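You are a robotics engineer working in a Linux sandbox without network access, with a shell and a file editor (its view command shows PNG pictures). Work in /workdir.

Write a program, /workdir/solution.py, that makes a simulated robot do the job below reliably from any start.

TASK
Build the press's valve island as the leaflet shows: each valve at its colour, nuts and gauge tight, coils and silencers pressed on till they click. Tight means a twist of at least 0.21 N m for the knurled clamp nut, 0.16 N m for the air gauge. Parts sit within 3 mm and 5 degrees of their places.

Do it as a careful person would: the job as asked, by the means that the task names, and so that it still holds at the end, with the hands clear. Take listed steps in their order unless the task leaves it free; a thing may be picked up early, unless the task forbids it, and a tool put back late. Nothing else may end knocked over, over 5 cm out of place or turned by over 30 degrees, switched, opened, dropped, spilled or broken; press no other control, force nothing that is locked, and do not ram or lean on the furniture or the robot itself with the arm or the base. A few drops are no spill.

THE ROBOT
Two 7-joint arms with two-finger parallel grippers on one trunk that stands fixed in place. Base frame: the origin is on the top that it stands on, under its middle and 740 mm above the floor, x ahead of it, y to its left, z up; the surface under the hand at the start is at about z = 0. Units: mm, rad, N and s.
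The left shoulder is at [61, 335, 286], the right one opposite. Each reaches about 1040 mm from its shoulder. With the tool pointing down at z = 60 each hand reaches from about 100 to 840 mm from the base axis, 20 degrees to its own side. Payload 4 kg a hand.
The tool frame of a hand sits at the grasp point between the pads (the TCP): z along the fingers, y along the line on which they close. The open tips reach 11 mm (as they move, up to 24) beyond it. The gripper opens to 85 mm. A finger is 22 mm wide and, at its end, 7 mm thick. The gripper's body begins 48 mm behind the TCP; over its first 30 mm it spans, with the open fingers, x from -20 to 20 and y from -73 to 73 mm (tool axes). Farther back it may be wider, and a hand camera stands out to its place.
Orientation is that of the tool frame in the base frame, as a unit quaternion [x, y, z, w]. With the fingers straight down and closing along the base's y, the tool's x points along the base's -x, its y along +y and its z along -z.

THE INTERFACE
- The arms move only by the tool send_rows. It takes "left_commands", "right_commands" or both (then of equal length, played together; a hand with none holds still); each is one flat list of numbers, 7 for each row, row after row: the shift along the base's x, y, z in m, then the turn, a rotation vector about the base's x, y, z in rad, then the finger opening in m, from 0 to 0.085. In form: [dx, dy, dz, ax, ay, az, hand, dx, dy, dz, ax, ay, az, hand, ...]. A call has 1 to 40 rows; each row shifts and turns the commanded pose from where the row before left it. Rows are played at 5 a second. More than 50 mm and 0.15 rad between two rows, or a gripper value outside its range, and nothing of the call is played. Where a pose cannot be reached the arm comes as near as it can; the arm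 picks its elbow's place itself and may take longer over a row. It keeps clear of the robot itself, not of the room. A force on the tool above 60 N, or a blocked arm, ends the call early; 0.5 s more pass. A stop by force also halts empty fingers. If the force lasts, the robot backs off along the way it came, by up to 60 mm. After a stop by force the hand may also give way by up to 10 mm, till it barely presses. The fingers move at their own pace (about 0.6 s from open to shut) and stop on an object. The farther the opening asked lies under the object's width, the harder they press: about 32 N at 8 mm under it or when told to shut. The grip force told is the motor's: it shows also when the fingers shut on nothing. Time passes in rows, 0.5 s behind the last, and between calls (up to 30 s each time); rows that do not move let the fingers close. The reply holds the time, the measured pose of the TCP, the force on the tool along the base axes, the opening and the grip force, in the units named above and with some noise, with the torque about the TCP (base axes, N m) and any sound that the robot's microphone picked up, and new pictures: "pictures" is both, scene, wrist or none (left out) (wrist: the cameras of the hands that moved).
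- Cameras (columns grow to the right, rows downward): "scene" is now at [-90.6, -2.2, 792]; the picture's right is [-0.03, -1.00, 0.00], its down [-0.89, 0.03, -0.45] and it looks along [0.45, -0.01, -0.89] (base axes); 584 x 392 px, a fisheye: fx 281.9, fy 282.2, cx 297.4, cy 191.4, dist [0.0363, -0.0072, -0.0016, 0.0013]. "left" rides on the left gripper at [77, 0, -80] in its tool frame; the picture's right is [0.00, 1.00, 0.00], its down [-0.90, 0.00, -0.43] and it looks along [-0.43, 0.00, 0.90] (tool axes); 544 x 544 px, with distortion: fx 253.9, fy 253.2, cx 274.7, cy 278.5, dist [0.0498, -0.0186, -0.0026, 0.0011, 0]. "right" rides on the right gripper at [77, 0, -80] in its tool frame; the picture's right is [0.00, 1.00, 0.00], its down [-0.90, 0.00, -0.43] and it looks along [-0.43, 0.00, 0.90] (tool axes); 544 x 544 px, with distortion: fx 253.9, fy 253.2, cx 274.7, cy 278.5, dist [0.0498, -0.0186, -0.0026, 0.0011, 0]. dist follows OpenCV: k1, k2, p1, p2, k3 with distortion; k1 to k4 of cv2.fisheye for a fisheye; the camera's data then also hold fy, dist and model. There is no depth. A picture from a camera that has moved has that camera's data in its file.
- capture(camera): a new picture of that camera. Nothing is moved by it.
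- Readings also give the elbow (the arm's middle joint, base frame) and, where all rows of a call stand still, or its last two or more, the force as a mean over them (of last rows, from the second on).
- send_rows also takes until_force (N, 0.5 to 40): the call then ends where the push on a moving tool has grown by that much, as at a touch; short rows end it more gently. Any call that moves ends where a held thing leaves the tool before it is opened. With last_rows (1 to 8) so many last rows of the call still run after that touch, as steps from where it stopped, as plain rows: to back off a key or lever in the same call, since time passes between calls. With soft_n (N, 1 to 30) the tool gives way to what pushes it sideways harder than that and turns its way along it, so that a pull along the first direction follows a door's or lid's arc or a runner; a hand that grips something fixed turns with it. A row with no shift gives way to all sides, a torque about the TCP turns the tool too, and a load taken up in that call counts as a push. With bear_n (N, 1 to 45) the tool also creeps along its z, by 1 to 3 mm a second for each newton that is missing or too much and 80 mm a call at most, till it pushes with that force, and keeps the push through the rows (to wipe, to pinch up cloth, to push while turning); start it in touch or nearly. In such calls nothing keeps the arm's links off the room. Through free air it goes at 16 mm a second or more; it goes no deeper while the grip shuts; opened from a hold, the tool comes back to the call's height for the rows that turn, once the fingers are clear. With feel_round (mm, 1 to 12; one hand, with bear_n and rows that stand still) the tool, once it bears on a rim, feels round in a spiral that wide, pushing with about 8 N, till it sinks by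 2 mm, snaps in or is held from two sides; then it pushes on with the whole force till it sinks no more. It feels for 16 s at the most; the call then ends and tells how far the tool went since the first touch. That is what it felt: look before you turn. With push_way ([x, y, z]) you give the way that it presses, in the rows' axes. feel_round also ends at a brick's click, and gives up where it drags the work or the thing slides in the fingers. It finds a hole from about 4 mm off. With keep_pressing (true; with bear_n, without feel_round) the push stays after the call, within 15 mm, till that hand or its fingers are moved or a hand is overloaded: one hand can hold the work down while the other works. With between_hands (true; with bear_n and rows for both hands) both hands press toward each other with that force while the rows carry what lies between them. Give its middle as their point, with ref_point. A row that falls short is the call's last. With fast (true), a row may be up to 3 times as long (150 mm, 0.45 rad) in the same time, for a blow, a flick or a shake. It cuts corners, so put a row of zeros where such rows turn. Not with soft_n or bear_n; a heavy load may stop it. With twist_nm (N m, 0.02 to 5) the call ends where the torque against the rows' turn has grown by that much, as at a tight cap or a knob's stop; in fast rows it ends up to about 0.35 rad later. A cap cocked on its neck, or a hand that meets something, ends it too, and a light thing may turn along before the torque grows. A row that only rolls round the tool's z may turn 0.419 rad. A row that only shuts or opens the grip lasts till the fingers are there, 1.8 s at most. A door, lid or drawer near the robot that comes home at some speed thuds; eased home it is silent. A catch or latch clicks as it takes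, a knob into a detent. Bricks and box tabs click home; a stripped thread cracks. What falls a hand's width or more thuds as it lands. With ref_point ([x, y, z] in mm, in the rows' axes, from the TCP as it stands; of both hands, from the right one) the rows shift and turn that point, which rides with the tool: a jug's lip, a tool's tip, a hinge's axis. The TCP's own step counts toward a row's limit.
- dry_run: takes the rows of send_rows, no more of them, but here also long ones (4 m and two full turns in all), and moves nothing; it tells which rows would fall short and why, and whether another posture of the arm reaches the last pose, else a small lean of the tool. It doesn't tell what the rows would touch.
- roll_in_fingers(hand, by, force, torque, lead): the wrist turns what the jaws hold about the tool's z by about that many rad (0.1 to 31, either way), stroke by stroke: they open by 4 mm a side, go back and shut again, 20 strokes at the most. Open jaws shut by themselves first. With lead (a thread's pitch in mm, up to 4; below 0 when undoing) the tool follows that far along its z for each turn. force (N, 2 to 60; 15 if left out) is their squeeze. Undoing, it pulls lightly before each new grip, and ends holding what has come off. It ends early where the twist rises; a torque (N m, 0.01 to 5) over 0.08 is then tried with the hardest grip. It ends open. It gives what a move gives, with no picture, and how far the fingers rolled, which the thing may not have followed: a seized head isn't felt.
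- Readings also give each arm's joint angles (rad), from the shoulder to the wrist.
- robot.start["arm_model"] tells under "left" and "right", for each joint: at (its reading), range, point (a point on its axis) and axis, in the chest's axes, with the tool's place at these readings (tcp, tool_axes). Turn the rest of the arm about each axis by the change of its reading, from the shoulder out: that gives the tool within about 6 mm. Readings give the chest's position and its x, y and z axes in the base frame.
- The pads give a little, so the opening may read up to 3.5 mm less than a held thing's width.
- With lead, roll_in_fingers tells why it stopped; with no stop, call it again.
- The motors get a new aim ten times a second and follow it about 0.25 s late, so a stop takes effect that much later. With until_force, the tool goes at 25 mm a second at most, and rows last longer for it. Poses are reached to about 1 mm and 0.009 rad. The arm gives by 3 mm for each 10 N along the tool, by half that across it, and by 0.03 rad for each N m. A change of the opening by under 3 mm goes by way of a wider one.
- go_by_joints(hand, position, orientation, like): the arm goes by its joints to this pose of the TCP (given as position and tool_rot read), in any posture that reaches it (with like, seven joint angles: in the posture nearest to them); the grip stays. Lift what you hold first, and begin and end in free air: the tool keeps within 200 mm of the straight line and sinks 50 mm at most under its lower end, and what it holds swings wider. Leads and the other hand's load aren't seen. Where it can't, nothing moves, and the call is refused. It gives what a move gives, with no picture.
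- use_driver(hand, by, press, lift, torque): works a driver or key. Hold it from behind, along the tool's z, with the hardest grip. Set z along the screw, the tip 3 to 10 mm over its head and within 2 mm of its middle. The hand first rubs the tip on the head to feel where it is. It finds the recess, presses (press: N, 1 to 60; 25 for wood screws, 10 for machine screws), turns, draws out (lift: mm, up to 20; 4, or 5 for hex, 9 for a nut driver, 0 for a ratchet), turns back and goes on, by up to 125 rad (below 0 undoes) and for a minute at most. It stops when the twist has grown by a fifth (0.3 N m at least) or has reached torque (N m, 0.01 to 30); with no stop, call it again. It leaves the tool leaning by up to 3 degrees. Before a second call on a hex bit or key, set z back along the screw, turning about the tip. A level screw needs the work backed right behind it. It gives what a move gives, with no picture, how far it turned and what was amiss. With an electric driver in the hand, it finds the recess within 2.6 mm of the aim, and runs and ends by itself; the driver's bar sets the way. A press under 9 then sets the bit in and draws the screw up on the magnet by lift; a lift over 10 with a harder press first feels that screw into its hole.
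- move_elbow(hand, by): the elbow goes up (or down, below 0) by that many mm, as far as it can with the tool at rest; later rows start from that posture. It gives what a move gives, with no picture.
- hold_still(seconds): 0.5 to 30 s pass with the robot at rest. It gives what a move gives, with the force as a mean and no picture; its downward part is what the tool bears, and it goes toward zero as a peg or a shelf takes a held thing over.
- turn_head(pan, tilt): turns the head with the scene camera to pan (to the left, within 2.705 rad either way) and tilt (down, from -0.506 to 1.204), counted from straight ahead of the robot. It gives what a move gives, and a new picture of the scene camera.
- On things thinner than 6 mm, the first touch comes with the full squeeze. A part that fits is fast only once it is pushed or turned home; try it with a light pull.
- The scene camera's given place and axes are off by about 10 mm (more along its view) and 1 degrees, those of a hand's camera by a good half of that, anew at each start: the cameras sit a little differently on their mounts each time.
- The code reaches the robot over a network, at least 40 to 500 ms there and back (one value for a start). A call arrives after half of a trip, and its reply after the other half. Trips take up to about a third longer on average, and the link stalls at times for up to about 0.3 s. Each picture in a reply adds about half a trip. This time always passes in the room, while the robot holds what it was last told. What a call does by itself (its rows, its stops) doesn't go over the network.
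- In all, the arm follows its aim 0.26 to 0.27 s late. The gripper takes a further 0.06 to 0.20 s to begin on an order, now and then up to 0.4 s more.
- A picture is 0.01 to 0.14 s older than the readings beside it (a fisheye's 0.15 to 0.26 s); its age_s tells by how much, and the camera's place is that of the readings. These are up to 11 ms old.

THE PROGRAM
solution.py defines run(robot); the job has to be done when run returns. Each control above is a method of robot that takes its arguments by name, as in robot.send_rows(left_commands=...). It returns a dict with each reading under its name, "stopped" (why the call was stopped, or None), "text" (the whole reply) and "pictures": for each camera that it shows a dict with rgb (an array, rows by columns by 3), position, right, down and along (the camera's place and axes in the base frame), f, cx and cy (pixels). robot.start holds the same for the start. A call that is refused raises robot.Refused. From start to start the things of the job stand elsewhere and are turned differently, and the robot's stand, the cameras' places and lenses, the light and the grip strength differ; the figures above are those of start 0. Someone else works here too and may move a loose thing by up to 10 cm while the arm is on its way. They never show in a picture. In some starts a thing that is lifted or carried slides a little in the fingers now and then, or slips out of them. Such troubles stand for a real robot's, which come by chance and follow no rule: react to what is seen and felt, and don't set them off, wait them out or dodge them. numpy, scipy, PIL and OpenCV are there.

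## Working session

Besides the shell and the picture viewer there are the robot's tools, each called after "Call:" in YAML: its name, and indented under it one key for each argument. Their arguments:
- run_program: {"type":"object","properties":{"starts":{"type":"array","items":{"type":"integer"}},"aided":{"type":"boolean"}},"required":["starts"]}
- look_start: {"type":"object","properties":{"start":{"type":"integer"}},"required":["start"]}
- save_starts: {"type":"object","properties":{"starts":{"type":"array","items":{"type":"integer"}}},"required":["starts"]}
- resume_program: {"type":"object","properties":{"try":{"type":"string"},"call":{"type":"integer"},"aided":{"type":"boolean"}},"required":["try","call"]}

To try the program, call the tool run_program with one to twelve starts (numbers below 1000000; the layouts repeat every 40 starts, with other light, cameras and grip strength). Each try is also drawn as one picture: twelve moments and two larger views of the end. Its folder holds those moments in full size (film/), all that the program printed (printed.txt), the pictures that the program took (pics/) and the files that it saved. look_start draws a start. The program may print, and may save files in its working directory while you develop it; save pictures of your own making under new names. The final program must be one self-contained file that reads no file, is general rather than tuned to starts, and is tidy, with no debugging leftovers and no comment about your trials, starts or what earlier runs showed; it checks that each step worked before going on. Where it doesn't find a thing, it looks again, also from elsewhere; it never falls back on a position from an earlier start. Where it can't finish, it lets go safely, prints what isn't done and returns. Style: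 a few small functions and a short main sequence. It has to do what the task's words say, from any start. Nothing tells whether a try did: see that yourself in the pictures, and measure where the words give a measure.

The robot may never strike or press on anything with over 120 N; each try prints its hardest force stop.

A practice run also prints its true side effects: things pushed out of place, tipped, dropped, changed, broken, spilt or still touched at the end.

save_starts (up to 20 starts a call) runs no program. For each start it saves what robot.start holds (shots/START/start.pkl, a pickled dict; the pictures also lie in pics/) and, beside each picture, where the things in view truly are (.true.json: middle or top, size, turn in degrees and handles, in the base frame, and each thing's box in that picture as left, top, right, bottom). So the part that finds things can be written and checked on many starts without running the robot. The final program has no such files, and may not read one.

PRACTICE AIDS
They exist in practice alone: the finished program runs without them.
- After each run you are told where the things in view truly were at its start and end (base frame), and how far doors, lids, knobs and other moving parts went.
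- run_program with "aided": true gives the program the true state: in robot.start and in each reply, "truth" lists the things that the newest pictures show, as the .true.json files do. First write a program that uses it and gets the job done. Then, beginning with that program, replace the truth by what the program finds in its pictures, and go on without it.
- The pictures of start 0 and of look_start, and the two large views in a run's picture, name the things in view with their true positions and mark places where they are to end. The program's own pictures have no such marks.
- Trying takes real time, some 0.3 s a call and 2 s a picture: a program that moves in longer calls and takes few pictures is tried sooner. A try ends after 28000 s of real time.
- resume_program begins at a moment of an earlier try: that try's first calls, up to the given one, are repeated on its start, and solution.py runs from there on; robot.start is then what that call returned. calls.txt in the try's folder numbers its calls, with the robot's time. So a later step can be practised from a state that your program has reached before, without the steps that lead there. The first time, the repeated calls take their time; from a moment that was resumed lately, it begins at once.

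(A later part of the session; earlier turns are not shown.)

```bash
cd /workdir && cat src/c_cal.py src/d_models.py
```

```text
# ---------------------------------------------------------------- the manifold and the cameras' mounts

TOP = 34.0
PORTS = grid((-10, 0, 10), (-60, -20, 20, 60), (TOP,)).reshape(-1, 3)


def locate_bright(view, z, near, shape, rim):
    """Pose of a bright, level rectangle on the dark table, within the bounds near (x from, to, y from, to).

    shape: its bounds in its own frame; rim: the bounds of what is compared."""
    def within(bounds, points):
        return np.float32(((points > bounds[::2]) & (points < bounds[1::2])).all(-1))

    half = np.ceil(np.abs(rim)[[0, 2]] / 3 + (rim[3] / 6, 4)) * 3
    points = level_grid(*(np.arange(near[2 * k] - half[k], near[2 * k + 1] + half[k], 3) for k in (0, 1)), z)
    image = np.log(view.sample(view.grey, points).clip(0) + 5)
    offsets = level_grid(*(np.arange(-h, h + 1, 3) for h in half), 0)
    fits = []
    for angle in radians(np.arange(-24, 24.1, 1)):
        local = offsets @ turned("z", angle)[:3, :2]
        fits.append((*best_match(image, within(shape, local), within(rim, local)), angle))
    quality, i, j, angle = max(fits)
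    return pose((*points[i, j, :2], 0), (0, 0, angle)) if quality > 0.6 else None


def locate_manifold(view):
    return locate_bright(view, TOP, (120, 500, -380, 380), (-44.5, 44.5, -179, 179), (-66, 66, -200, 200))


def locate_leaflet(view, manifold):
    """Pose of the standing leaflet, by the lower edge of its front."""
    near = np.repeat(manifold[:2, 3], 2) + (150, 400, -300, 300)
    return locate_bright(view, 0, near, (0, 20, -210, 210), (-18, 18, -240, 240))


def see_ports(view, manifold, reach):
    """The manifold's air ports that a picture shows clearly, each with its pixel."""
    points = level_grid(np.arange(-20 - reach, 20 + reach, 0.5), np.arange(-70 - reach, 70 + reach, 0.5), TOP)
    offsets = level_grid(np.arange(-20, 20.1, 0.5), np.arange(-70, 70.1, 0.5), TOP)
    template = np.clip(norm(offsets[:, :, None] - PORTS, axis=-1).min(-1), 2, 4.5)
    quality, i, j = best_match(view.sample(view.grey, apply(manifold, points)), template)
    around = level_grid(np.arange(-6, 6.1, 0.25), np.arange(-6, 6.1, 0.25), 0)
    r = norm(around, axis=-1)
    eye = (inv(manifold) @ view.T)[:3, 3]
    ports, pixels = [], []
    for port in PORTS[PORTS[:, 0] * eye[0] < 1.5 * eye[2]]:
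        centre = port + points[i, j] * (1, 1, 0)
        for _ in range(6):
            patch = view.sample(view.grey, apply(manifold, centre + around))
            light, dark = np.median(patch[(r > 4.5) & (r < 6)]), patch[r < 1.5].mean()
            depth = (light - patch) / max(light - dark, 1)
            weight = np.clip(depth - 0.3, 0, 0.6) * (r < 4.8)
            centre = centre + np.tensordot(weight, around, 2) / (weight.sum() + 1e-9)
        if quality > 0.4 and dark < 0.65 * light and depth[(r > 4.3) & (r < 4.9)].max() < 0.4:
            ports.append(port)
            pixels.append(view.project(apply(manifold, centre))[0])
    return [(view, np.array(ports), np.array(pixels))] if len(ports) >= 5 else []


def adjust(sightings, manifold):
    """The manifold's pose and the camera's mounting error that best explain the ports seen, and the misfit."""
    def moved(x):
        return manifold @ pose((x[0], x[1], 0), (0, 0, x[2]))

    def errors(x):
        misses = [view.remount(x[3:]).project(apply(moved(x), ports)) - pixels for view, ports, pixels in sightings]
        return np.r_[np.concatenate(misses).ravel() / 0.2, x / np.repeat((100, 6, 0.012), 3)]

    x = least_squares(errors, np.zeros(9), x_scale="jac").x
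    result = least_squares(errors, x, loss="soft_l1", x_scale="jac")
    return moved(result.x), result.x[3:], np.percentile(abs(result.fun), 85) * 0.2


# ---------------------------------------------------------------- shapes of the things

YELLOW, RED, GREEN, BLUE, BLACK, WHITE, PALE, HOLE, GREY, ANY = range(10)


@dataclass(eq=False)
class Solid:
    """A convex piece of one colour: a lower and an upper outline."""
    low: np.ndarray
    high: np.ndarray
    colour: int = GREY

    def __post_init__(self):
        self.corners = np.r_[self.low, self.high]
        self.middle = self.corners.mean(0)

    def skin(self, spacing):
        """Points all over the surface."""
        def between(a, b):
            return np.linspace(a, b, int(norm(a - b, axis=-1).max() / spacing) + 2).reshape(-1, 3)
        low, high = (between(r, np.roll(r, 1, 0)) for r in (self.low, self.high))
        points = np.r_[between(low, high), between(low, low.mean(0) + 0 * low), between(high, high.mean(0) + 0 * high)]
        return points[np.unique(np.round((points - self.middle) / spacing * 1.2), axis=0, return_index=True)[1]]


def prism(outline, z0, z1, colour, at):
    low, high = (np.c_[outline + at, np.full(len(outline), z)] for z in (z0, z1))
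    return Solid(low, high, colour)


def box(x, y, z0, z1, colour=GREY, at=(0, 0)):
    return prism(np.array([(-x, -y), (x, -y), (x, y), (-x, y)]) / 2, z0, z1, colour, at)


def rod(diameter, z0, z1, colour=GREY, at=(0, 0)):
    angles = np.arange(24) * pi / 12
    return prism(np.c_[np.cos(angles), np.sin(angles)] * diameter / 2, z0, z1, colour, at)


def spots(diameter, z, places, colour=HOLE):
    return [rod(diameter, z, z, colour, at) for at in places]


def fingertip(gap):
    """How far the fingertips reach beyond the TCP at this opening."""
    return np.sqrt(57.15 ** 2 - (gap / 2 - 4.9) ** 2) - 32


def finger_solids(gap):
    """The gripper as its own camera sees it, in the tool's frame."""
    tip, solids = fingertip(gap), [box(44, 76, -100, -52)]
    for side in (-1, 1):
        y = side * gap / 2
        solids += [box(24, 15, tip - 39, tip + 1, at=(0, y + side * 7)),
                   Solid(box(40, 72, -90, -90, at=(0, side * 40)).low,
                         box(36, 36, tip - 39, tip - 39, at=(0, y + side * 17)).low)]
    return solids


PLAY = 10.0


@cache
def hand_skin(width):
    """Points on the fingers, swept from this width to PLAY more, and points on the rest of the hand."""
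    tip, wide = fingertip(width), width + PLAY
    fingers = [box(22, PLAY / 2 + thick, tip - to, tip - since, at=(0, side * (width / 2 + PLAY / 4 + thick / 2)))
               for side in (-1, 1) for thick, since, to in ((7.5, 0, 6), (13, 6, 40))]
    body = [box(32, wide + 60, tip - 58, tip - 42), box(34, 132, -92, tip - 58), box(92, 76, -160, -85, at=(-9, 0)),
            box(96, 84, -175, -82, at=(48, 0)), rod(92, -340, -160)]
    return np.concatenate([s.skin(5) for s in fingers]), np.concatenate([s.skin(17) for s in body])


@dataclass(eq=False)
class Hold:
    """A way to pinch a thing: along which of its axes, at what height, over what width and how deep at most."""
    axis: str
    height: float
    width: float
    deepest: float = 12

    def __post_init__(self):
        closing = {"x": turned("z", pi / 2), "y": np.eye(4), "z": turned("x", pi / 2)}[self.axis]
        pads = np.array([(0, depth) for depth in (12, 9, 6, 4, 3) if depth <= self.deepest] + [(-6, 5), (6, 5)])
        aside, depth = np.repeat(pads, 48, 0).T
        flip, lean = np.tile(grid((0, pi), np.arange(24) * pi / 12).reshape(-1, 2), (len(pads), 1)).T
        self.grasps = (pose((0, 0, self.height)) @ closing @ turned("y", lean) @ DOWN @ turned("z", flip)
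                       @ pose(np.c_[aside, 0 * aside, depth - fingertip(self.width)]))
        self.costs = 4 / depth + abs(aside) / 6


@dataclass(eq=False)
class Kind:
    """A sort of thing. Its frame: z up from its foot."""
    name: str
    solids: list
    tilts: tuple = ((0, 0),)
    folds: int = 1
    holds: tuple = ()
    stride: float = 15
    even: bool = False

    def __post_init__(self):
        self.corners = np.concatenate([s.corners for s in self.solids])
        self.colours = np.array([ANY] + [s.colour for s in self.solids])
        self.middle = (self.corners.min(0) + self.corners.max(0)) / 2
        self.half = self.corners.max(0) - self.middle
        self.radius = norm(self.corners - self.middle, axis=1).max()
        self.resting = list(self.rests())
        self.twins = turned("z", np.arange(self.folds) * 2 * pi / self.folds)
        if self.even:
            flip = pose(self.middle) @ turned("x", pi) @ pose(-self.middle)
            self.twins = np.r_[self.twins, self.twins @ flip]

    def twin(self, T, like):
        """Of the poses that leave the thing as it is at T, the one that is turned most like the other."""
        return max(T @ self.twins, key=lambda twin: np.sum(twin[:3, :3] * like[:3, :3]))

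    def apart(self, a, b):
        """Distance and angle between two poses of the thing."""
        b = self.twin(b, a)
        angle = norm(step(a, b)[3:]) if self.folds < 24 else np.arccos(np.clip(a[:3, 2] @ b[:3, 2], -1, 1))
        return norm(apply(a - b, self.middle)), angle

    def tilt(self, T):
        return np.arccos(np.clip(abs(T[..., 2, 2]) if self.even else T[..., 2, 2], -1, 1))

    def rested(self, T, z=0.0):
        return raised(T, z - apply(T, self.corners)[:, 2].min())

    def rests(self):
        """The ways it can rest on the table, with its middle over the origin."""
        for about_x, about_y in self.tilts:
            span = 360 if (about_x % 180 or about_y % 180) and not self.even else 360 / self.folds
            for yaw in np.arange(0, span, self.stride):
                yield self.rested(turned("z", radians(yaw)) @ pose(turn=radians((about_x, about_y, 0)))
                                  @ pose(-self.middle))


def valve(name, colour):
    return Kind(name + " valve", [box(22, 56, 0, 13), box(22, 56, 13, 30, colour), rod(8, 30, 48, GREY, (0, 14))],
                ((0, 0), (0, 90), (0, -90), (90, 0), (-90, 0), (158, 0)), 1, (Hold("y", 19, 56), Hold("x", 19, 22)))


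def round_part(name, solids, *holds):
    return Kind(name, solids, ANY_WAY, 24, holds)


ANY_WAY = ((0, 0), (0, 90), (0, 180))
PIN_HOLES, STUD_HOLES = ((0, -20), (0, 20)), ((-100, 0), (100, 0))
PLATE = Kind("throttle plate", [box(22, 56, 0, 12, YELLOW), *spots(4.8, 12.1, [(0, y) for y in range(-20, 21, 10)]),
                                *spots(4.8, -0.1, PIN_HOLES)],
             ANY_WAY, 2, (Hold("y", 6, 56), Hold("x", 6, 22), Hold("z", 6, 12)))
VALVES = {RED: valve("red", RED), GREEN: valve("green", GREEN), BLUE: valve("blue", BLUE),
          YELLOW: valve("yellow", YELLOW)}
BAR = Kind("clamp bar", [box(224, 18, 0, 10, BLACK), *spots(9, 10.1, STUD_HOLES, ANY),
                         *spots(9, -0.1, STUD_HOLES, ANY)],
           ((0, 0), (90, 0)), 2, (Hold("y", 5, 18), Hold("z", 5, 10)), stride=4, even=True)
NUT = round_part("clamp nut", [rod(16, 0, 4, YELLOW), rod(28, 4, 14, YELLOW), *spots(8.6, 14.1, [0]),
                               *spots(8.6, -0.1, [0])], Hold("y", 9, 28, 6), Hold("z", 7, 14))
COIL = round_part("coil", [rod(22, 0, 22, BLACK), rod(11, 22, 29, BLACK), rod(11, 29, 32, ANY)],
                  Hold("y", 16, 22), Hold("z", 16, 32))
SILENCER = round_part("silencer", [rod(7, 0, 14, BLACK), rod(15.5, 14, 19.5, BLACK), rod(16, 19.5, 46.9, PALE),
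                                   rod(15.5, 47, 47, WHITE)], Hold("y", 33, 16), Hold("z", 23.5, 47))
GAUGE = round_part("air gauge", [rod(8, 0, 8, YELLOW), rod(15, 8, 15.9, YELLOW), rod(38, 16, 16, GREY),
                                 rod(40, 16, 36, BLACK), rod(37, 36.1, 36.1, WHITE)],
                   Hold("y", 27, 40, 6), Hold("z", 18, 36))
PARTS = [PLATE, *VALVES.values(), BAR, NUT, COIL, SILENCER, GAUGE]

RACK = Kind("rack", [box(37, 180, 0, 18, WHITE)], folds=2, stride=5)
RACK_HOLES = [(SILENCER, (0, 65, 4)), (SILENCER, (0, 15, 4)), (GAUGE, (0, -50, 10))]
LEAFLET = Kind("leaflet", [box(213 - 0.73 * z, 436, z, z + 15, at=(94.5 + 0.145 * z, 0)) for z in range(0, 270, 15)])
ROBOT = Kind("robot", [rod(104, 0, 150), box(90, 64, 0, 800, at=(-25, 0)),
                       *(rod(96, 0, 700, at=(60, y)) for y in (-330, 330))])
STATIONS, STUDS = (60, 20, -20, -60), ((-14, 100), (-14, -100))
GAUGE_PORT, FITTINGS = (0, 154.7), ((25, -157.7), (-25, -157.7))
MANIFOLD = Kind("manifold", [
    box(112, 420, 0, 6), box(89, 358, 6, TOP, WHITE), box(14, 134, 10, 26, at=(52, 0)), rod(18, TOP, 44, at=GAUGE_PORT),
    *(rod(7, TOP, 96, at=at) for at in STUDS), *(rod(14, TOP, 50, at=at) for at in FITTINGS),
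    *(rod(4, TOP, 55, at=at) for at in product((-20, 20), STATIONS))])


@dataclass(eq=False)
class Thing:
    kind: Kind
    T: np.ndarray
    quality: float = 1.0
    gain: float = 0.0
    shown: float = 1.0

    @property
    def merit(self):
        return self.gain * self.quality * (1.1 if self.kind.tilt(self.T) < 0.3 else 1)

    @property
    def middle(self):
        return apply(self.T, self.kind.middle)[0]

    def overlaps(self, other):
        return any((abs(apply(inv(a.T), b.middle) - a.kind.middle) < a.kind.half + (4, 4, 20 if a.kind is RACK else 4)).all()
                   for a, b in ((self, other), (other, self)))
```

```bash
cd /workdir && cat src/e_see.py src/f_arm.py
```

```text
# ---------------------------------------------------------------- recognising things

BENCH = ((-370, -670), (470, 670))
GRAIN = 1.75


def paint(canvas, solids, T, view, project=None):
    """Fills each solid's outline with its number, the far ones first."""
    eye = (inv(T) @ view.T)[2, 3]
    for number, solid in sorted(enumerate(solids, 1), key=lambda s: -abs(s[1].middle[2] - eye)):
        pixels = (project or view.project)(apply(T, solid.corners))
        cv2.fillConvexPoly(canvas, cv2.convexHull(np.int32(16 * np.clip(pixels, -3e4, 3e4))), number, shift=4)
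    return canvas


def silhouette(view, solids, T, margin):
    canvas = paint(np.zeros(view.grey.shape, np.uint8), solids, T, view)
    return cv2.dilate(canvas, np.ones((2 * margin + 1,) * 2)) > 0


def on_bench(manifold, points, margin=0):
    local = apply(inv(manifold), points)[..., :2]
    return ((local > np.add(BENCH[0], margin)) & (local < np.subtract(BENCH[1], margin))).all(-1)


def bare_table(view, free):
    """The colour that the empty table would have at each pixel."""
    small, free = view.rgb[2::4, 2::4].clip(1), free[2::4, 2::4]
    table = np.median(small[free] if free.sum() > 200 else small, axis=0 if free.sum() > 200 else (0, 1)) + 0 * small
    for sigma in (14, 9, 6):
        ratio = np.log(small / table)
        alike = np.float32(free & (abs(ratio.mean(2)) < 0.22) & (np.ptp(ratio, axis=2) < 0.12))[..., None]
        sums = cv2.GaussianBlur(np.dstack([small * alike, alike]), (0, 0), sigma)
        table = (sums[..., :3] + 0.02 * table) / (sums[..., 3:] + 0.02)
    return cv2.resize(table, view.grey.shape[::-1])


def filled(image, radius):
    """The image without its dark spots up to this radius; dark strips stay."""
    lines = [cv2.line(np.zeros((2 * radius + 1,) * 2, np.uint8), np.int32(radius - end), np.int32(radius + end), 1)
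             for end in np.round(radius * turned("z", np.arange(8) * pi / 8)[:, :2, 0])]
    return np.min([cv2.morphologyEx(image, cv2.MORPH_CLOSE, line) for line in lines], axis=0).clip(0.05)


def read_colours(view, manifold, fixtures):
    """Adds to a view how much each pixel looks like each colour (-1 to 1), judged against the table's grey."""
    pixels = grid(*map(np.arange, view.grey.shape))[..., ::-1]
    view.hidden = np.zeros(view.grey.shape, bool)
    if view.hand is not None:
        view.hidden = silhouette(view, finger_solids(view.gap), view.hand, 2)
    view.free = on_bench(manifold, view.ground(pixels)) & ~view.hidden
    for thing in fixtures:
        view.free &= ~silhouette(view, thing.kind.solids, thing.T, 2)
    view.tone = view.rgb / bare_table(view, view.free)
    r, g, b = np.moveaxis(cv2.GaussianBlur(view.tone, (0, 0), 0.6), 2, 0)

    def excess(more, less):
        return (more - less) / (more + less + 0.25)

    hues = np.dstack([np.minimum(excess(g, b) - 0.15, excess(r, b) - 0.2), excess(r, 1.4 * np.maximum(g, b)) - 0.1,
                      excess(g, np.maximum(r, b)) - 0.13, excess(b, np.maximum(r, g)) - 0.13]) / 0.08
    hues[..., RED] = np.minimum(hues[..., RED], -hues[..., YELLOW])
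    plain, level = -hues.max(2), (r + g + b) / 3
    greys = np.dstack([(0.68 - level) / 0.14, (level - 1.17) / 0.17, (level - 1.03).clip(-0.05) / 0.25, 0 * level])
    greys = np.minimum(greys, plain[..., None])
    holes = (0.82 - level / filled(level, int(7 * view.K[0, 0] / view.T[2, 3]))) / 0.12
    hues[..., YELLOW] = np.minimum(hues[..., YELLOW], -holes)
    view.colours = np.dstack([hues, greys[..., :3], holes, greys[..., 3], 0 * level]).clip(-1, 1)
    view.colours[view.hidden] = 0
    return view


def outline(view, kind, T):
    """Points on the edges that the thing would show, their outward directions, and the colours in and outside."""
    labels = paint(np.zeros(view.grey.shape, np.uint8), kind.solids, T, view)
    found = []
    for number, solid in enumerate(kind.solids, 1):
        corners = view.project(apply(T, solid.corners))
        ring = cv2.convexHull(np.float32(corners), returnPoints=False)[:, 0]
        ring = np.r_[ring, ring[0]]
        sides = np.diff(corners[ring], axis=0)
        run = np.r_[0, np.cumsum(norm(sides, axis=1))]
        at = np.arange(0.5, run[-1], max(2, run[-1] / 200))
        points = np.stack([np.interp(at, run, c) for c in solid.corners[ring].T], 1)
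        normals = sides[np.searchsorted(run, at) - 1] @ [[0, -1], [1, 0]]
        found.append(np.c_[points, normals / norm(normals, axis=1, keepdims=True), np.full(len(at), number)])
    found = np.concatenate(found)
    pixels = view.project(apply(T, found[:, :3]))
    framed = ((pixels > 4) & (pixels < np.subtract(labels.shape[::-1], 5))).all(1)
    found, pixels = found[framed], pixels[framed]
    inner, outer = (tuple(np.int32(np.round(pixels + d * found[:, 3:5])).T[::-1]) for d in (-0.7, 1.8))
    colours = kind.colours[np.c_[labels[inner], labels[outer]]]
    telling = (labels[inner] == found[:, 5]) & (colours[:, 0] != colours[:, 1])
    keep = telling & ~view.hidden[outer] & ~view.hidden[inner]
    return found[keep, :3], found[keep, 3:5], colours[keep], keep.sum() / max(telling.sum() + (~framed).sum(), 1)


def edge_strength(view, pixels, normals, colours, offsets):
    """Along each normal, how clearly an edge between the two colours lies at each offset (0 to 1)."""
    def across(image, half):
        return (lookup(image, pixels[:, None] + normals[:, None] * (offsets[:, None] + half))
                - lookup(image, pixels[:, None] + normals[:, None] * (offsets[:, None] - half)))

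    slope = norm(across(view.tone, 0.7), axis=2)
    peak = cv2.dilate(slope, np.ones((1, 7))) + 1e-6
    change = np.take_along_axis(across(view.colours, 1.6), colours[:, None], 2)
    fitting = (change[..., 1] - change[..., 0]).clip(0, 1)
    return (slope / peak) ** 4 * peak ** 2 / (peak ** 2 + 0.15 ** 2) * (0.3 + 0.7 * fitting)


def refine(view, kind, start, freedom, axes=np.eye(4), reach=5.0):
    """Moves a pose till the thing's edges lie on the picture's.

    freedom: how far it may be off (mm, rad), along and about the given axes."""
    frame = pose(apply(start, kind.middle)[0])
    frame[:3, :3] = axes[:3, :3]
    offsets = np.arange(-reach - 2, reach + 2.1, 0.5)
    x = np.zeros(6)

    def moved(x):
        return frame @ pose(x[..., :3] * freedom[:3], x[..., 3:] * freedom[3:]) @ inv(frame) @ start

    for spread in np.geomspace(0.7 * reach, 0.9, 4):
        points, normals, colours, _ = outline(view, kind, moved(x))
        if len(points) < 8:
            break
        pixels = view.project(apply(moved(x), points))
        slopes = ((view.project(apply(moved(x + 0.01 * np.eye(6)), points)) - pixels) * normals).sum(2).T / 0.01
        strength, change = edge_strength(view, pixels, normals, colours, offsets) ** 2, np.zeros(6)
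        for _ in range(6):
            pull = strength * np.exp(-0.5 * ((offsets - (slopes @ change)[:, None]) / spread) ** 2)
            total = pull.sum(1) + 1e-9
            weighted = slopes.T * total / (total + 0.3) / spread ** 2
            change = np.linalg.solve(weighted @ slopes + np.eye(6), weighted @ (pull @ offsets / total) - x)
        x += change
    return moved(x)


def judge(view, kind, T):
    """The thing at this pose, with how well the picture agrees (0 to 1) and how much of it that explains (mm2)."""
    points, normals, colours, shown = outline(view, kind, T)
    coloured = colours.min(1) < GREY
    if coloured.sum() < 8:
        return Thing(kind, T, 0.0, shown=0.0)
    edges = edge_strength(view, view.project(apply(T, points)), normals, colours, np.arange(-2.5, 2.6, 0.5))
    edges = np.minimum(edges[:, 3:8].max(1) / 0.35, 1)
    labels = paint(np.zeros(view.grey.shape, np.uint8), kind.solids, T, view)
    rows, columns = np.nonzero((labels > 0) & ~view.hidden)
    expected = kind.colours[labels[rows, columns]]
    agree = view.colours[rows, columns, expected]
    mm = norm(apply(T, kind.middle)[0] - view.T[:3, 3]) / view.K[0, 0]
    gain = agree.sum() * mm ** 2 + 8 * mm * (2 * edges - 1).sum()
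    quality = edges[coloured].mean() * np.clip(0.5 + agree.sum() / max((expected < GREY).sum(), 1), 0, 1)
    return Thing(kind, T, quality, gain, shown)


def examine(view, kind, T, freedom, axes=np.eye(4), reach=4.0):
    return judge(view, kind, refine(view, kind, T, freedom, axes, reach))


ON_TABLE = np.array([6, 6, 0, 0, 0, 0.3])


class Plan:
    """A view's colours laid out on a level plane, as if seen from above."""

    def __init__(self, view, mask, z=0.0):
        self.view, self.mask, self.z, self.reach = view, mask, z, 1.05 * view.T[2, 3]
        self.corner = view.T[:2, 3] - self.reach
        points = level_grid(*(c + np.arange(0, 2 * self.reach, GRAIN) for c in self.corner), z)
        self.colours = view.sample(view.colours, points) * self.covers(points)[..., None]

    def covers(self, points):
        pixels = self.view.project(points)
        framed = ((pixels > 1) & (pixels < np.subtract(self.mask.shape[::-1], 2))).all(-1)
        near = norm(points[..., :2] - self.view.T[:2, 3], axis=-1) < self.reach
        return framed & near & (lookup(np.uint8(self.mask), pixels) > 0)

    def shows(self, thing):
        return thing.shown > 0.7 and self.covers(thing.middle[None, None]).all()

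    def project(self, points):
        eye = self.view.T[:3, 3]
        flat = eye + (points - eye) * (eye[2] - self.z) / np.maximum(eye[2] - points[:, 2:], 20)
        return (flat[:, :2] - self.corner)[:, ::-1] / GRAIN

    def patches(self, colours):
        """Colour, middle and length of each patch of these colours, the largest first."""
        found = []
        for colour in colours:
            mask = np.uint8(cv2.GaussianBlur(self.colours[..., colour], (0, 0), 1.0) > 0.25)
            _, _, stats, middles = cv2.connectedComponentsWithStats(mask)
            for (*_, width, height, area), middle in zip(stats[1:], middles[1:]):
                if 50 < area * GRAIN ** 2 < 14000:
                    found.append((area, colour, self.corner + middle[::-1] * GRAIN, GRAIN * np.hypot(width, height)))
        return [patch[1:] for patch in sorted(found, key=lambda patch: -patch[0])]

    def slide(self, kind, T, reach):
        """Score and pose of the thing where, shifted by up to reach, it covers its colours best."""
        pixels = self.project(apply(T, kind.corners))
        low, margin = np.int32(pixels.min(0)), int(reach / GRAIN)
        size = np.minimum(np.int32(pixels.max(0)) + 2 - low, 250)
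        shape = paint(np.zeros(size[::-1], np.uint8), kind.solids, T, self.view, lambda p: self.project(p) - low)
        shift = np.float32([[1, 0, margin - low[0]], [0, 1, margin - low[1]]])
        used = np.unique(kind.colours)[:-1]
        window = cv2.warpAffine(self.colours, shift, size + 2 * margin, flags=cv2.INTER_NEAREST)[..., used]
        scores = cv2.matchTemplate(window, np.float32(kind.colours[shape][..., None] == used), cv2.TM_CCORR)
        best = np.unravel_index(scores.argmax(), scores.shape)
        return scores.max(), pose((*(np.array(best) - margin) * GRAIN, 0)) @ T

    def explain(self, kinds, at, length):
        """The thing that best explains the patch at this place."""
        guesses = []
        for kind in kinds:
            for rest in kind.resting:
                T = pose((*at, self.z)) @ rest
                T[:2, 3] += at - self.corner - self.project(apply(T, kind.middle))[0, ::-1] * GRAIN
                score, T = self.slide(kind, T, min(12 + abs(length / 2 - kind.radius), 70))
                guesses.append((score * (1.3 if kind.tilt(T) < 0.3 else 1), T, kind))
        tried = []
        for score, T, kind in sorted(guesses, key=lambda guess: -guess[0]):
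            if score <= 0 or len(tried) == 8:
                break
            if not any(k is kind and kind.apart(other, T)[1] < radians(50) for k, other in tried):
                tried.append((kind, T))
        things = [examine(self.view, kind, T, ON_TABLE) for kind, T in tried]
        return max(things, key=lambda thing: thing.merit, default=None)

    def erase(self, thing):
        shape = paint(np.zeros(self.colours.shape[:2], np.uint8), thing.kind.solids, thing.T, self.view, self.project)
        taken = cv2.dilate(shape, np.ones((5, 5))) > 0
        self.colours[taken] = np.minimum(self.colours[taken], 0)

    def things(self, kinds):
        """All things of these kinds that the plan shows."""
        found, tried, colours = [], [], {c for kind in kinds for c in kind.colours if c < PALE}
        while True:
            patches = [(colour, at, length) for colour, at, length in self.patches(colours)
                       if not any(colour == c and norm(at - p) < 5 for c, p in tried)]
            if not patches or len(tried) > 60:
                return found
            colour, at, length = patches[0]
            tried.append((colour, at))
            thing = self.explain([k for k in kinds if colour in k.colours and length > 0.4 * k.radius], at, length)
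            if thing and thing.quality > 0.55 and thing.gain > 0:
                found += [thing] if self.shows(thing) else []
                self.erase(thing)


def in_rack(view, rack):
    """The parts that stand in the rack's holes."""
    around, options = level_grid(np.arange(-14, 15), np.arange(-14, 15), 0), []
    for T in rack.T @ RACK.twins:
        score, parts = 0, []
        for kind, foot in RACK_HOLES:
            patch = view.sample(view.grey, apply(T, around + (*foot[:2], 18)))
            empty = best_match(patch, norm(around[2:-2, 2:-2], axis=-1).clip(3.5, 5.5))[0]
            part = examine(view, kind, T @ pose(foot), ON_TABLE / 8)
            score += 1 if empty > 0.8 else part.quality
            if empty <= 0.8 and part.quality > (0.65 if kind is GAUGE else 0.35):
                parts.append(part)
        options.append((score, parts))
    return max(options, key=lambda option: option[0])[1]


# ---------------------------------------------------------------- the arms

UPPER_ARM, FOREARM, HAND = 421.0, 314.0, 309.0
MAST = np.array([-25.0, 0])
CRUISE = 125.0


class Arm:
    def __init__(self, robot, name):
        self.robot, self.name, self.side = robot, name, 1 if name == "left" else -1
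        self.shoulder = np.array([60, 330 * self.side, 286.0])
        self.parking = pose((176, 650 * self.side, 340), (0, 0, self.side * 2.8)) @ DOWN
        self.mount, self.opening, self.width, self.held = np.zeros(6), 85.0, 75.0, None
        self.note(robot.start)
        self.goal = self.T

    def note(self, reply):
        self.gap, self.stopped = reply[self.name + "_finger_gap"], reply["stopped"] or ""
        self.T = pose(reply[self.name + "_position"], Rotation.from_quat(reply[self.name + "_tool_rot"]).as_rotvec())
        self.clicked = bool(re.search("heard.*(snap|click)", reply["text"]))

    def call(self, control, **arguments):
        try:
            reply = getattr(self.robot, control)(**arguments)
        except self.robot.Refused as refusal:
            raise Blocked(f"the robot refused: {refusal}") from None
        self.note(reply)
        if self.held and self.gap < self.width - 5:
            self.held = None
            raise Slipped("it slipped out of the fingers")
        return reply

    def send(self, steps, **options):
        rows = np.c_[np.array(steps) * [1e-3, 1e-3, 1e-3, 1, 1, 1], np.full(len(steps), self.opening / 1000)]
        return self.call("send_rows", **{self.name + "_commands": rows.ravel().tolist()}, **options)

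    def stay(self, rows=2, **options):
        return self.send(np.zeros((rows, 6)), **options)

    def set_fingers(self, opening):
        if opening != self.opening:
            self.opening = opening
            self.stay(3)

    def open(self, width):
        """Opens the fingers enough for a thing of this width."""
        self.held, self.width = None, width
        self.set_fingers(width + PLAY)

    def rise(self):
        if not self.held:
            self.open(self.width)
        self.settle(hovering(self.T, self.skin()), 5)

    def let_go(self):
        self.open(self.width)
        if lean(self.T) > 0.1:
            self.shift(self.T @ pose((0, 0, -15)), 8)
        self.rise()

    def screw(self, torque, lead, undo):
        """Turns what is between the fingers till it takes this torque. Tells whether it did."""
        self.held = self.opening = None
        if undo:
            self.call("roll_in_fingers", hand=self.name, by=-8, force=30, lead=-lead)
        for _ in range(6):
            self.call("roll_in_fingers", hand=self.name, by=31, force=15, torque=torque, lead=lead)
            if "torque asked for" in self.stopped:
                return True
        return False

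    def look(self):
        picture = self.stay(pictures="wrist")["pictures"][self.name]
        return View(picture, self.T, self.gap, self.mount)

    def shift(self, goal, stride=30.0, **options):
        """Moves in a straight line, so many mm a row. Tells whether a touch ended the move."""
        way = step(self.T, goal)
        rows = int(max(norm(way[:3]) / stride, norm(way[3:]) / 0.12)) + 1
        for done in range(0, rows, 40):
            self.send([way / rows] * min(40, rows - done), **options)
            if "force" in self.stopped or "blocked" in self.stopped:
                return True
        return False

    def settle(self, goal, within=0.7, **options):
        """Moves till the readings agree with the goal."""
        for attempt in range(5):
            miss = norm(step(self.T, goal) * (1, 1, 0.7, 100, 100, 100))
            if miss < within * (1 + attempt / 4):
                return
            if self.shift(goal, **options):
                raise Blocked("the hand met something")
        if miss > within + 3:
            raise Blocked("the hand does not get there")

    def joints(self, T):
        """Joint angles for these poses with the elbow up (signs of the left arm)."""
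        wrist = T[..., :3, 3] - HAND * T[..., :3, 2] - self.shoulder
        span = np.clip(norm(wrist, axis=-1), 120, UPPER_ARM + FOREARM - 0.1)
        bearing = np.arctan2(wrist[..., 1], wrist[..., 0])
        lift = (np.arctan2(norm(wrist[..., :2], axis=-1), wrist[..., 2])
                - np.arccos((UPPER_ARM ** 2 + span ** 2 - FOREARM ** 2) / (2 * UPPER_ARM * span)))
        elbow = np.arccos((span ** 2 - UPPER_ARM ** 2 - FOREARM ** 2) / (2 * UPPER_ARM * FOREARM))
        R = turned("y", -lift - elbow) @ turned("z", -bearing) @ T
        way = np.where(R[..., 0, 2] < 0, -1, 1)
        return np.stack([-bearing, lift, 0 * lift, elbow, np.arctan2(way * R[..., 1, 2], way * R[..., 0, 2]),
                         way * np.arccos(R[..., 2, 2].clip(-1, 1)),
                         np.arctan2(-way * R[..., 2, 1], way * R[..., 2, 0])], -1)

    def tool(self, q):
        """The poses that these joint angles give."""
        return (pose(self.shoulder) @ turned("z", -q[..., 0]) @ turned("y", q[..., 1]) @ pose((0, 0, UPPER_ARM))
                @ turned("y", q[..., 3]) @ pose((0, 0, FOREARM)) @ turned("z", q[..., 4]) @ turned("y", q[..., 5])
                @ turned("z", q[..., 6] + pi) @ pose((0, 0, HAND)))

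    def strain(self, low, high):
        """How hard it is to work between these lower and upper poses; infinite where out of reach."""
        both = np.stack([low, high])
        q, wrist = self.joints(both), (both[..., :3, 3] - HAND * both[..., :3, 2] - self.shoulder)[..., :2]
        mast = MAST - self.shoulder[:2]
        passing = norm(wrist * np.clip(wrist @ mast / (wrist ** 2).sum(-1), 0, 1)[..., None] - mast, axis=-1)
        room = np.stack([(2.5 - q[..., 3]) / 0.15, (q[..., 3] - 0.3) / 0.4, (1.99 - abs(q[..., 5])) / 0.2,
                         (2.95 - abs(q[..., 6])) / 0.4, (passing - 80) / 40, (2.6 - abs(q[..., 0])) / 0.3,
                         (0.9 - abs(q - q[::-1]).max(-1)) / 0.3]).min(1)
        return np.where(room.min(0) > 0, ((1 - room.clip(0, 1)) ** 2).sum(0) + 0.3 * abs(q[0, ..., 4]), np.inf)

    def effort(self, T):
        """How far the joints have to turn to reach these poses."""
        return abs(self.joints(T) - self.joints(self.T)).max(-1)

    def swing(self, T):
        like = self.joints(T) * np.resize([self.side, 1], 7)
        self.call("go_by_joints", hand=self.name, position=T[:3, 3].tolist(), like=like.tolist(),
                  orientation=Rotation.from_matrix(T[:3, :3]).as_quat().tolist())
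        if norm(self.T[:3, 3] - T[:3, 3]) > 15:
            raise Blocked("the arm stopped on its way")

    def skin(self):
        """Points on the fingers and what they hold, and points on the rest of the hand."""
        fingers, body = hand_skin(self.width)
        if self.held:
            fingers = np.r_[fingers, *(apply(self.held.T, solid.skin(6)) for solid in self.held.kind.solids)]
        return fingers, body


def hovering(T, skin):
    """These poses, raised till they pass over all that stands on the manifold."""
    lowest = (T[..., 2, :3] @ np.concatenate(skin).T).min(-1) + T[..., 2, 3]
    return pose(np.multiply.outer(np.maximum(CRUISE - lowest, 0), (0, 0, 1))) @ T


def lean(T):
    return np.arccos(np.clip(-T[..., 2, 2], -1, 1))
```

```bash
cd /workdir && cat src/g_bench.py src/z_dbg.py build.sh sim.py
```

```text
# ---------------------------------------------------------------- what is on the bench, and moving about over it

class Relief:
    """Height maps of the things (1 mm a cell), widened by growing margins."""
    CORNER, SIZE = np.array([-400, -950]), (1400, 1900)

    def __init__(self, things):
        heights, self.maps = np.zeros(self.SIZE, np.int16), []
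        for corners in sorted((apply(t.T, s.corners) for t in things for s in t.kind.solids), key=lambda c: max(c[:, 2])):
            cells = cv2.convexHull(np.int32(corners[:, :2] - self.CORNER)[:, ::-1].copy())
            cv2.fillConvexPoly(heights, cells, round(max(corners[:, 2])))
        for margin in range(1, 23):
            heights = cv2.dilate(heights, cv2.getStructuringElement(margin % 2, (3, 3)))
            if margin in (2, 6, 12, 22):
                self.maps.append(heights)

    def cells(self, points):
        return np.ravel_multi_index(tuple(np.int32(points[..., k] - self.CORNER[k]) for k in (0, 1)), self.SIZE, "clip")

    def crowding(self, T, skin):
        """How near the hand comes to things on its way down to these poses; infinite where it would touch."""
        cost = np.zeros(len(T))
        for points, maps in zip(skin, (self.maps, self.maps[1:])):
            points = apply(np.float32(T), np.float32(points))
            cells, under = self.cells(points), points[..., 2] - 1.4
            for heights, price in zip(maps, (np.inf, 0.8, 0.3)):
                cost = np.maximum(cost, np.where((heights.take(cells) > under).any(-1), price, 0))
        return cost

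    def room(self, points):
        """The distance from these points to the nearest thing."""
        return cv2.distanceTransform(np.uint8(self.maps[0] == 0), cv2.DIST_L2, 3).take(self.cells(points))


STANCES = (pose(turn=grid(*[radians([-30, -15, 0, 15, 30])] * 2, (0,)).reshape(-1, 3))[:, None]
           @ turned("z", np.arange(24) * pi / 12) @ DOWN).reshape(-1, 4, 4)
FOLDING = np.array([0, 1, 0, 1, 1, 1, 0])


class Bench:
    def __init__(self, robot):
        self.robot, self.arms = robot, [Arm(robot, "left"), Arm(robot, "right")]
        self.arm, self.manifold, self.leaflet, self.rack = self.arms[0], None, None, None
        self.loose, self.fitted, self.shunned = [], [], []
        self.lost, self.trouble = None, None

    @contextmanager
    def trying(self):
        """Notes what goes wrong in a step, so that the next try can do better."""
        try:
            yield
        except Failed as why:
            self.trouble = why
            if isinstance(why, Blocked):
                self.shunned.append((self.arm, self.arm.goal))
            if isinstance(why, Slipped):
                self.lost = self.arm.T[:3, 3] * (1, 1, 0)

    @property
    def fixtures(self):
        leaflet = pose(self.manifold[:3, 3]) @ self.leaflet
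        return [Thing(MANIFOLD, self.manifold), Thing(LEAFLET, leaflet), Thing(ROBOT, np.eye(4)), *self.fitted]

    def known(self, kind):
        return [thing for thing in self.loose if thing.kind is kind]

    def relief(self, without=None):
        return Relief([thing for thing in [*self.fixtures, *self.loose, self.rack] if thing and thing is not without])

    def rate(self, T, skin, relief):
        """For each arm, the cost of working at each of these poses; infinite where it cannot."""
        costs, fit = np.full((2, *T.shape[:-2]), np.inf), lean(T) < radians(61)
        crowding = relief.crowding(T[fit], skin)
        fit[fit] = crowding < np.inf
        low, high = T[fit], hovering(T[fit], skin)
        for arm, cost in zip(self.arms, costs if len(low) else ()):
            shunned = sum((norm((low - bad)[:, :2, 3], axis=1) < 30) & (norm((low - bad)[:, :3, :3], axis=(1, 2)) < 0.5)
                          for by, bad in self.shunned if by is arm)
            cost[fit] = (crowding[crowding < np.inf] + arm.strain(low, high) + 2 * lean(low) ** 2
                         + 0.08 * arm.effort(high) + 0.3 * (arm is not self.arm) + 3 * shunned)
        return costs

    def easiest(self, T, skin, relief, arms, extra=0):
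        """The one of these arms and the one of these poses that cost least."""
        costs = (self.rate(T, skin, relief) + extra)[[self.arms.index(arm) for arm in arms]]
        if costs.min() == np.inf:
            raise Failed("no hand can get there")
        arm, best = np.unravel_index(costs.argmin(), costs.shape)
        return arms[arm], T[best]

    def use(self, arm):
        if arm is not self.arm:
            self.travel(self.arm.parking)
            self.arm = arm

    def travel(self, goal):
        """Takes the hand to the goal, folding the arm in on the way where it would touch something."""
        arm, relief = self.arm, self.relief()
        arm.goal = goal
        start, end, tucked = arm.joints(np.array([arm.T, goal, arm.parking]))
        if abs(end - start).max() < 0.2:
            return arm.settle(goal, 1.5)
        for first, last in sorted(product((0, 0.3, 0.6, 1), repeat=2), key=sum):
            stops = [start, start + first * FOLDING * (tucked - start), end + last * FOLDING * (tucked - end), end]
            legs = [(a, b) for a, b in zip(stops, stops[1:]) if abs(a - b).max() > 1e-6]
            path = raised(arm.tool(np.concatenate([np.linspace(*leg, 40) for leg in legs])), -8)
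            crowding = relief.crowding(path, arm.skin())
            if crowding.max() <= max(crowding[0], crowding[-1], 0.3):
                break
        for a, b in legs:
            for q in np.linspace(a, b, int(abs(a - b)[0] / 1.2) + 2)[1:]:
                arm.swing(arm.tool(q))

    def aim_camera(self, target, distance, ray=(-0.12, 0), side=None, arms=None):
        """Brings a camera to see the target along this ray (tool axes), if possible from this side of the hand."""
        T, skin = STANCES.copy(), hand_skin(75)
        T[:, :3, 3] = target - T[:, :3, :3] @ (CAMERA + distance * np.array([*ray, 1]))
        extra = 0 if side is None else -2 * T[:, :2, 0] @ side
        arm, T = self.easiest(hovering(T, skin), skin, self.relief(), arms or self.arms, extra)
        self.use(arm)
        arm.open(75)
        self.travel(T)

    def look(self):
        return read_colours(self.arm.look(), self.manifold, self.fixtures)

    def observe(self):
        """Takes a picture and brings the list of loose things up to date. Returns those that it shows."""
        view = self.look()
        plan = Plan(view, view.free)
        if self.rack is None:
            racks = [rack for rack in Plan(view, view.free).things([RACK]) if rack.quality > 0.7 and rack.shown > 0.9]
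            self.rack = racks[0] if racks else None
        seen, racked, unseen = [], [], []
        if self.rack:
            plan.erase(self.rack)
            rack = examine(view, RACK, self.rack.T, ON_TABLE / 3)
            self.rack = rack if rack.shown > 0.6 and rack.quality > 0.7 else self.rack
            racked = [part for part in in_rack(view, self.rack) if plan.shows(part)]
        for old in self.loose:
            new = examine(view, old.kind, old.T, ON_TABLE)
            if not plan.shows(new):
                unseen.append(old)
            elif new.quality > 0.55 and not (self.rack and self.rack.overlaps(new)):
                seen.append(new)
        for thing in seen + racked:
            if thing in racked or norm((thing.middle - self.arm.T[:3, 3])[:2]) > 60:
                plan.erase(thing)
        seen += [thing for thing in plan.things(PARTS) if not (self.rack and self.rack.overlaps(thing))]
        self.loose = []
        for thing in racked + sorted(seen, key=lambda thing: -thing.merit) + unseen:
            if not any(map(thing.overlaps, self.loose)):
                self.loose.append(thing)
        return [thing for thing in self.loose if thing not in unseen]


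# ================================================================ development only
import pickle as _pickle, time as _time, traceback as _tb, sys as _sys, base64 as _b64, zlib as _zlib
_KINDS = {k.name: k for k in PARTS + [RACK]}
def _ser(t): return t and (t.kind.name, t.T, t.quality, t.gain, t.shown)
def _des(t): return t and Thing(_KINDS[t[0]], *t[1:])
def _state(b):
    return dict(manifold=b.manifold, leaflet=b.leaflet, rack=_ser(b.rack), loose=[_ser(t) for t in b.loose], fitted=[_ser(t) for t in b.fitted],
                arm=b.arms.index(b.arm), arms=[(a.mount, a.opening, a.width, _ser(a.held)) for a in b.arms])
def _restore(b, d):
    b.manifold, b.leaflet, b.rack, b.arm = d['manifold'], d['leaflet'], _des(d['rack']), b.arms[d['arm']]
    b.loose, b.fitted = [_des(t) for t in d['loose']], [_des(t) for t in d['fitted']]
    for a, x in zip(b.arms, d['arms']): a.mount, a.opening, a.width, a.held = *x[:3], _des(x[3])
def _p(T):
    z = T[:3, 2]; return '(%.1f %.1f %.1f y%.0f t%.0f)' % (*T[:3, 3], np.degrees(np.arctan2(T[1, 0], T[0, 0])), np.degrees(np.arccos(min(abs(z[2]), 1))) * (1 if z[2] > 0 else -1))
class _Proxy:
    def __init__(s, robot, n=0):
        s._r, s.start, s.Refused, s._f, s.n, s.t0 = robot, robot.start, robot.Refused, open('log.pkl', 'wb'), n, _time.time()
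        s._t, s.bench, s.t, s.events = open('log.txt', 'w'), None, robot.start['t'], []
    def put(s, d): _pickle.dump(d, s._f); s._f.flush()
    def say(s, *a): print(*a, file=s._t, flush=True)
    def __getattr__(s, name):
        def f(**kw):
            try: r = getattr(s._r, name)(**kw)
            except s.Refused as e:
                s.say('   REFUSED', name, str(e)[:300]); raise
            s.n += 1; s.t = r['t']; stack = [fr.name for fr in _tb.extract_stack()[:-1] if not fr.name.startswith(('_', '<')) and fr.name not in ('call', 'send', 'run', 'stay')][-4:]
            s.put(dict(call=name, kw=kw, r=r, n=s.n, stack=stack, state=_state(s.bench) if r.get('pictures') else None))
            h = kw.get('hand') or ('left' if 'left_commands' in kw else 'right')
            extra = [l[:110] for l in r['text'].split('\n') if l and not l.startswith(('t:', 'stopped', 'left_', 'right_', 'chest', 'head p', 'pictures', 'left joints', 'right joints', 'truth'))]
            opts = ' '.join('%s=%s' % (k[:5], v) for k, v in kw.items() if 'commands' not in k and k not in ('hand', 'position', 'orientation', 'like', 'pictures', 'push_way'))
            T = pose(r[h + '_position'], Rotation.from_quat(r[h + '_tool_rot']).as_rotvec())
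            s.say('   #%d %.0fs %s %s n%d %s %s F%s g%.1f %s%s%s%s' % (s.n, r['t'], h[0], '.'.join(stack[-2:]), len(kw.get(h + '_commands', [])) // 7, opts, _p(T), np.round(r[h + '_force']).astype(int).tolist(), r[h + '_finger_gap'],
                  'q%s ' % np.round(r[h + '_joint angles'], 1).tolist() if name == 'go_by_joints' else '', (r['stopped'] or '')[-75:], extra or '', ' PIC' if r.get('pictures') else ''))
            return r
        return f
def _hook(name, after, owner=None):
    old = getattr(owner, name) if owner else globals()[name]
    def _w(*a, **k):
        r = old(*a, **k); after(r, *a, **k); return r
    setattr(owner, name, _w) if owner else globals().__setitem__(name, _w)
def _install(p):
    _hook('choose_grasp', lambda r, b, seat: p.say(' plan', r[0].kind.name, _p(r[0].T), 'q%.2f' % r[0].quality, r[1].name, 'w', r[2], _p(r[3])))
    _hook('observe', lambda r, b: p.say(' seen', '; '.join('%s %d,%d t%d q%.2f' % (t.kind.name.replace(' valve', 'V').split()[-1], *t.middle[:2], np.degrees(t.kind.tilt(t.T)), t.quality) for t in r)), Bench)
    _hook('follow_held', lambda r, b: p.say(' held', _p(r), 'q%.2f' % b.arm.held.quality, 'in hand', np.round(apply(b.arm.held.T, b.arm.held.kind.middle)[0], 1).tolist()))
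    _hook('calibrate', lambda r, b, a: p.say(' cal', a.name, _p(b.manifold), a.mount.round(3).tolist()))
    _hook('read_labels', lambda r, b: p.say(' labels', [k.name for k in r]))
    def ex(r, view, kind, T, *a, **k):
        who = _sys._getframe(2).f_code.co_name
        if who in ('pick', 'in_place'): p.say(' exam', who, _p(r.T), 'q%.2f' % r.quality, 'moved', np.round(apply(r.T - T, kind.middle)[0], 1).tolist())
    _hook('examine', ex)
    oldfit, oldinit, oldtry = fit, Bench.__init__, Bench.trying
    def _fit(b, seat, *a):
        p.say('FIT', len(b.fitted), seat.kind.name, 'call', p.n, 't %.0f' % p.t); p.put(dict(call='fit', n=p.n, r={}, state=_state(b)))
        if len(b.fitted) >= _STOP: raise Failed('dev stop')
        return oldfit(b, seat, *a)
    def _init(b, r): oldinit(b, r); p.bench = b
    @contextmanager
    def _trying(b):
        with oldtry(b):
            try: yield
            except Failed as e:
                p.say('TROUBLE', type(e).__name__, e); p.events.append('%d:#%d %s' % (len(b.fitted), p.n, str(e)[:40])); raise
    globals()['fit'], Bench.__init__, Bench.trying = _fit, _init, _trying
    if _RESUME:
        def _ready(b):
            _restore(b, _RESUME); return seats_on(b.manifold, [VALVES[c] for c in (BLUE, RED, GREEN, YELLOW)])[len(b.fitted):]
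        globals()['get_ready'] = _ready
_run = run
def run(robot):
    p = _Proxy(robot, _RESUME['n'] if _RESUME else 0); _install(p)
    try: _run(p)
    except Exception: print(_tb.format_exc()); p.say(_tb.format_exc())
    print(p.events[:12], len(p.events)); print('sim %.0f s, real %.0f s, cpu %.0f s, calls %d' % (p.t, _time.time() - p.t0, _time.process_time(), p.n))
# usage: build.sh [stop-after-n-parts] [run step]   (the last two: resume state)
cd /workdir; cat src/[a-s]_*.py > core.py; cat core.py src/z_dbg.py > solution.py
echo "_STOP = ${1:-99}" >> solution.py
if [ -n "$2" ]; then python3 - "$2" "$3" >> solution.py <<'P'
import sys,pickle,base64
from dev import read
l=[l for l in read(sys.argv[1]) if l['call']=='fit' and len(l['state']['fitted'])==int(sys.argv[2])][0]
print('_RESUME = _pickle.loads(_b64.b64decode(%r))'%base64.b64encode(pickle.dumps(dict(l['state'],n=l['n'])))); print('resume at call',l['n'],file=sys.stderr)
P
else echo "_RESUME = None" >> solution.py; fi
"kinematic stand-in for the robot, to test the planner on true layouts"
import core as S, numpy as np, sys, time
from dev import *
from lst import things
from t17 import truepose, kindof
np.set_printoptions(suppress=True,linewidth=200,precision=1)
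def layout(s):
    b=fakebench(S,s); v=S.View(b.robot.start['pictures']['scene']); m=S.locate_manifold(v)
    if m is None: return None
    l=S.locate_leaflet(v,m); b.manifold=S.pose((np.clip(round(m[0,3]/25)*25,225,300),round(m[1,3]/50)*50,0))
    b.leaflet=S.pose(-m[:3,3])@l if l is not None else S.pose((280,0,0)); b.rack=S.Thing(S.RACK,b.manifold@S.pose((80,-335,0)))
    b.loose=[S.Thing(kindof(t),truepose(t,kindof(t))) for t in things(s) if t['name']!='leaflet' and any(all(w in t['name'] for w in k.name.split()) for k in S.PARTS) and S.on_bench(b.manifold,np.array(t['centre'])).all()]
    for a in b.arms: a.T=a.parking
    return b
if __name__=='__main__':
  for s in eval(sys.argv[1]):
    b=layout(s)
    if b is None: print(s,'no manifold'); continue
    out=[]; t0=time.time(); n=0
    for seat in S.seats_on(b.manifold,[S.VALVES[c] for c in (S.BLUE,S.RED,S.GREEN,S.YELLOW)]):
        nm=seat.kind.name.split()[-1][:3]
        if b.known(seat.kind):
            n+=1
            try:
                t,a,w,T=S.choose_grasp(b,seat); b.arm=a; a.T=S.hovering(T,S.hand_skin(w)); a.width=w; a.held=S.Thing(t.kind,S.inv(T)@t.T); b.loose.remove(t); g=S.seating_pose(b,seat)
                ln=np.degrees(S.lean(T))
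                out.append('%s%s%s'%(nm,a.name[0].upper(),'' if ln<1 and w==t.kind.holds[0].width and g is not None else '[w%d l%d%s]'%(w,ln,' RELAY' if g is None else '>%d'%np.degrees(S.lean(g)))))
                a.held=None
            except S.Failed as e: out.append(nm+' FAIL %s'%[t.middle.round() for t in b.known(seat.kind)])
        b.fitted.append(S.Thing(seat.kind,seat.T))
    print(s,b.manifold[:2,3],' '.join(out),'%.1fs'%((time.time()-t0)/n),flush=True)
```

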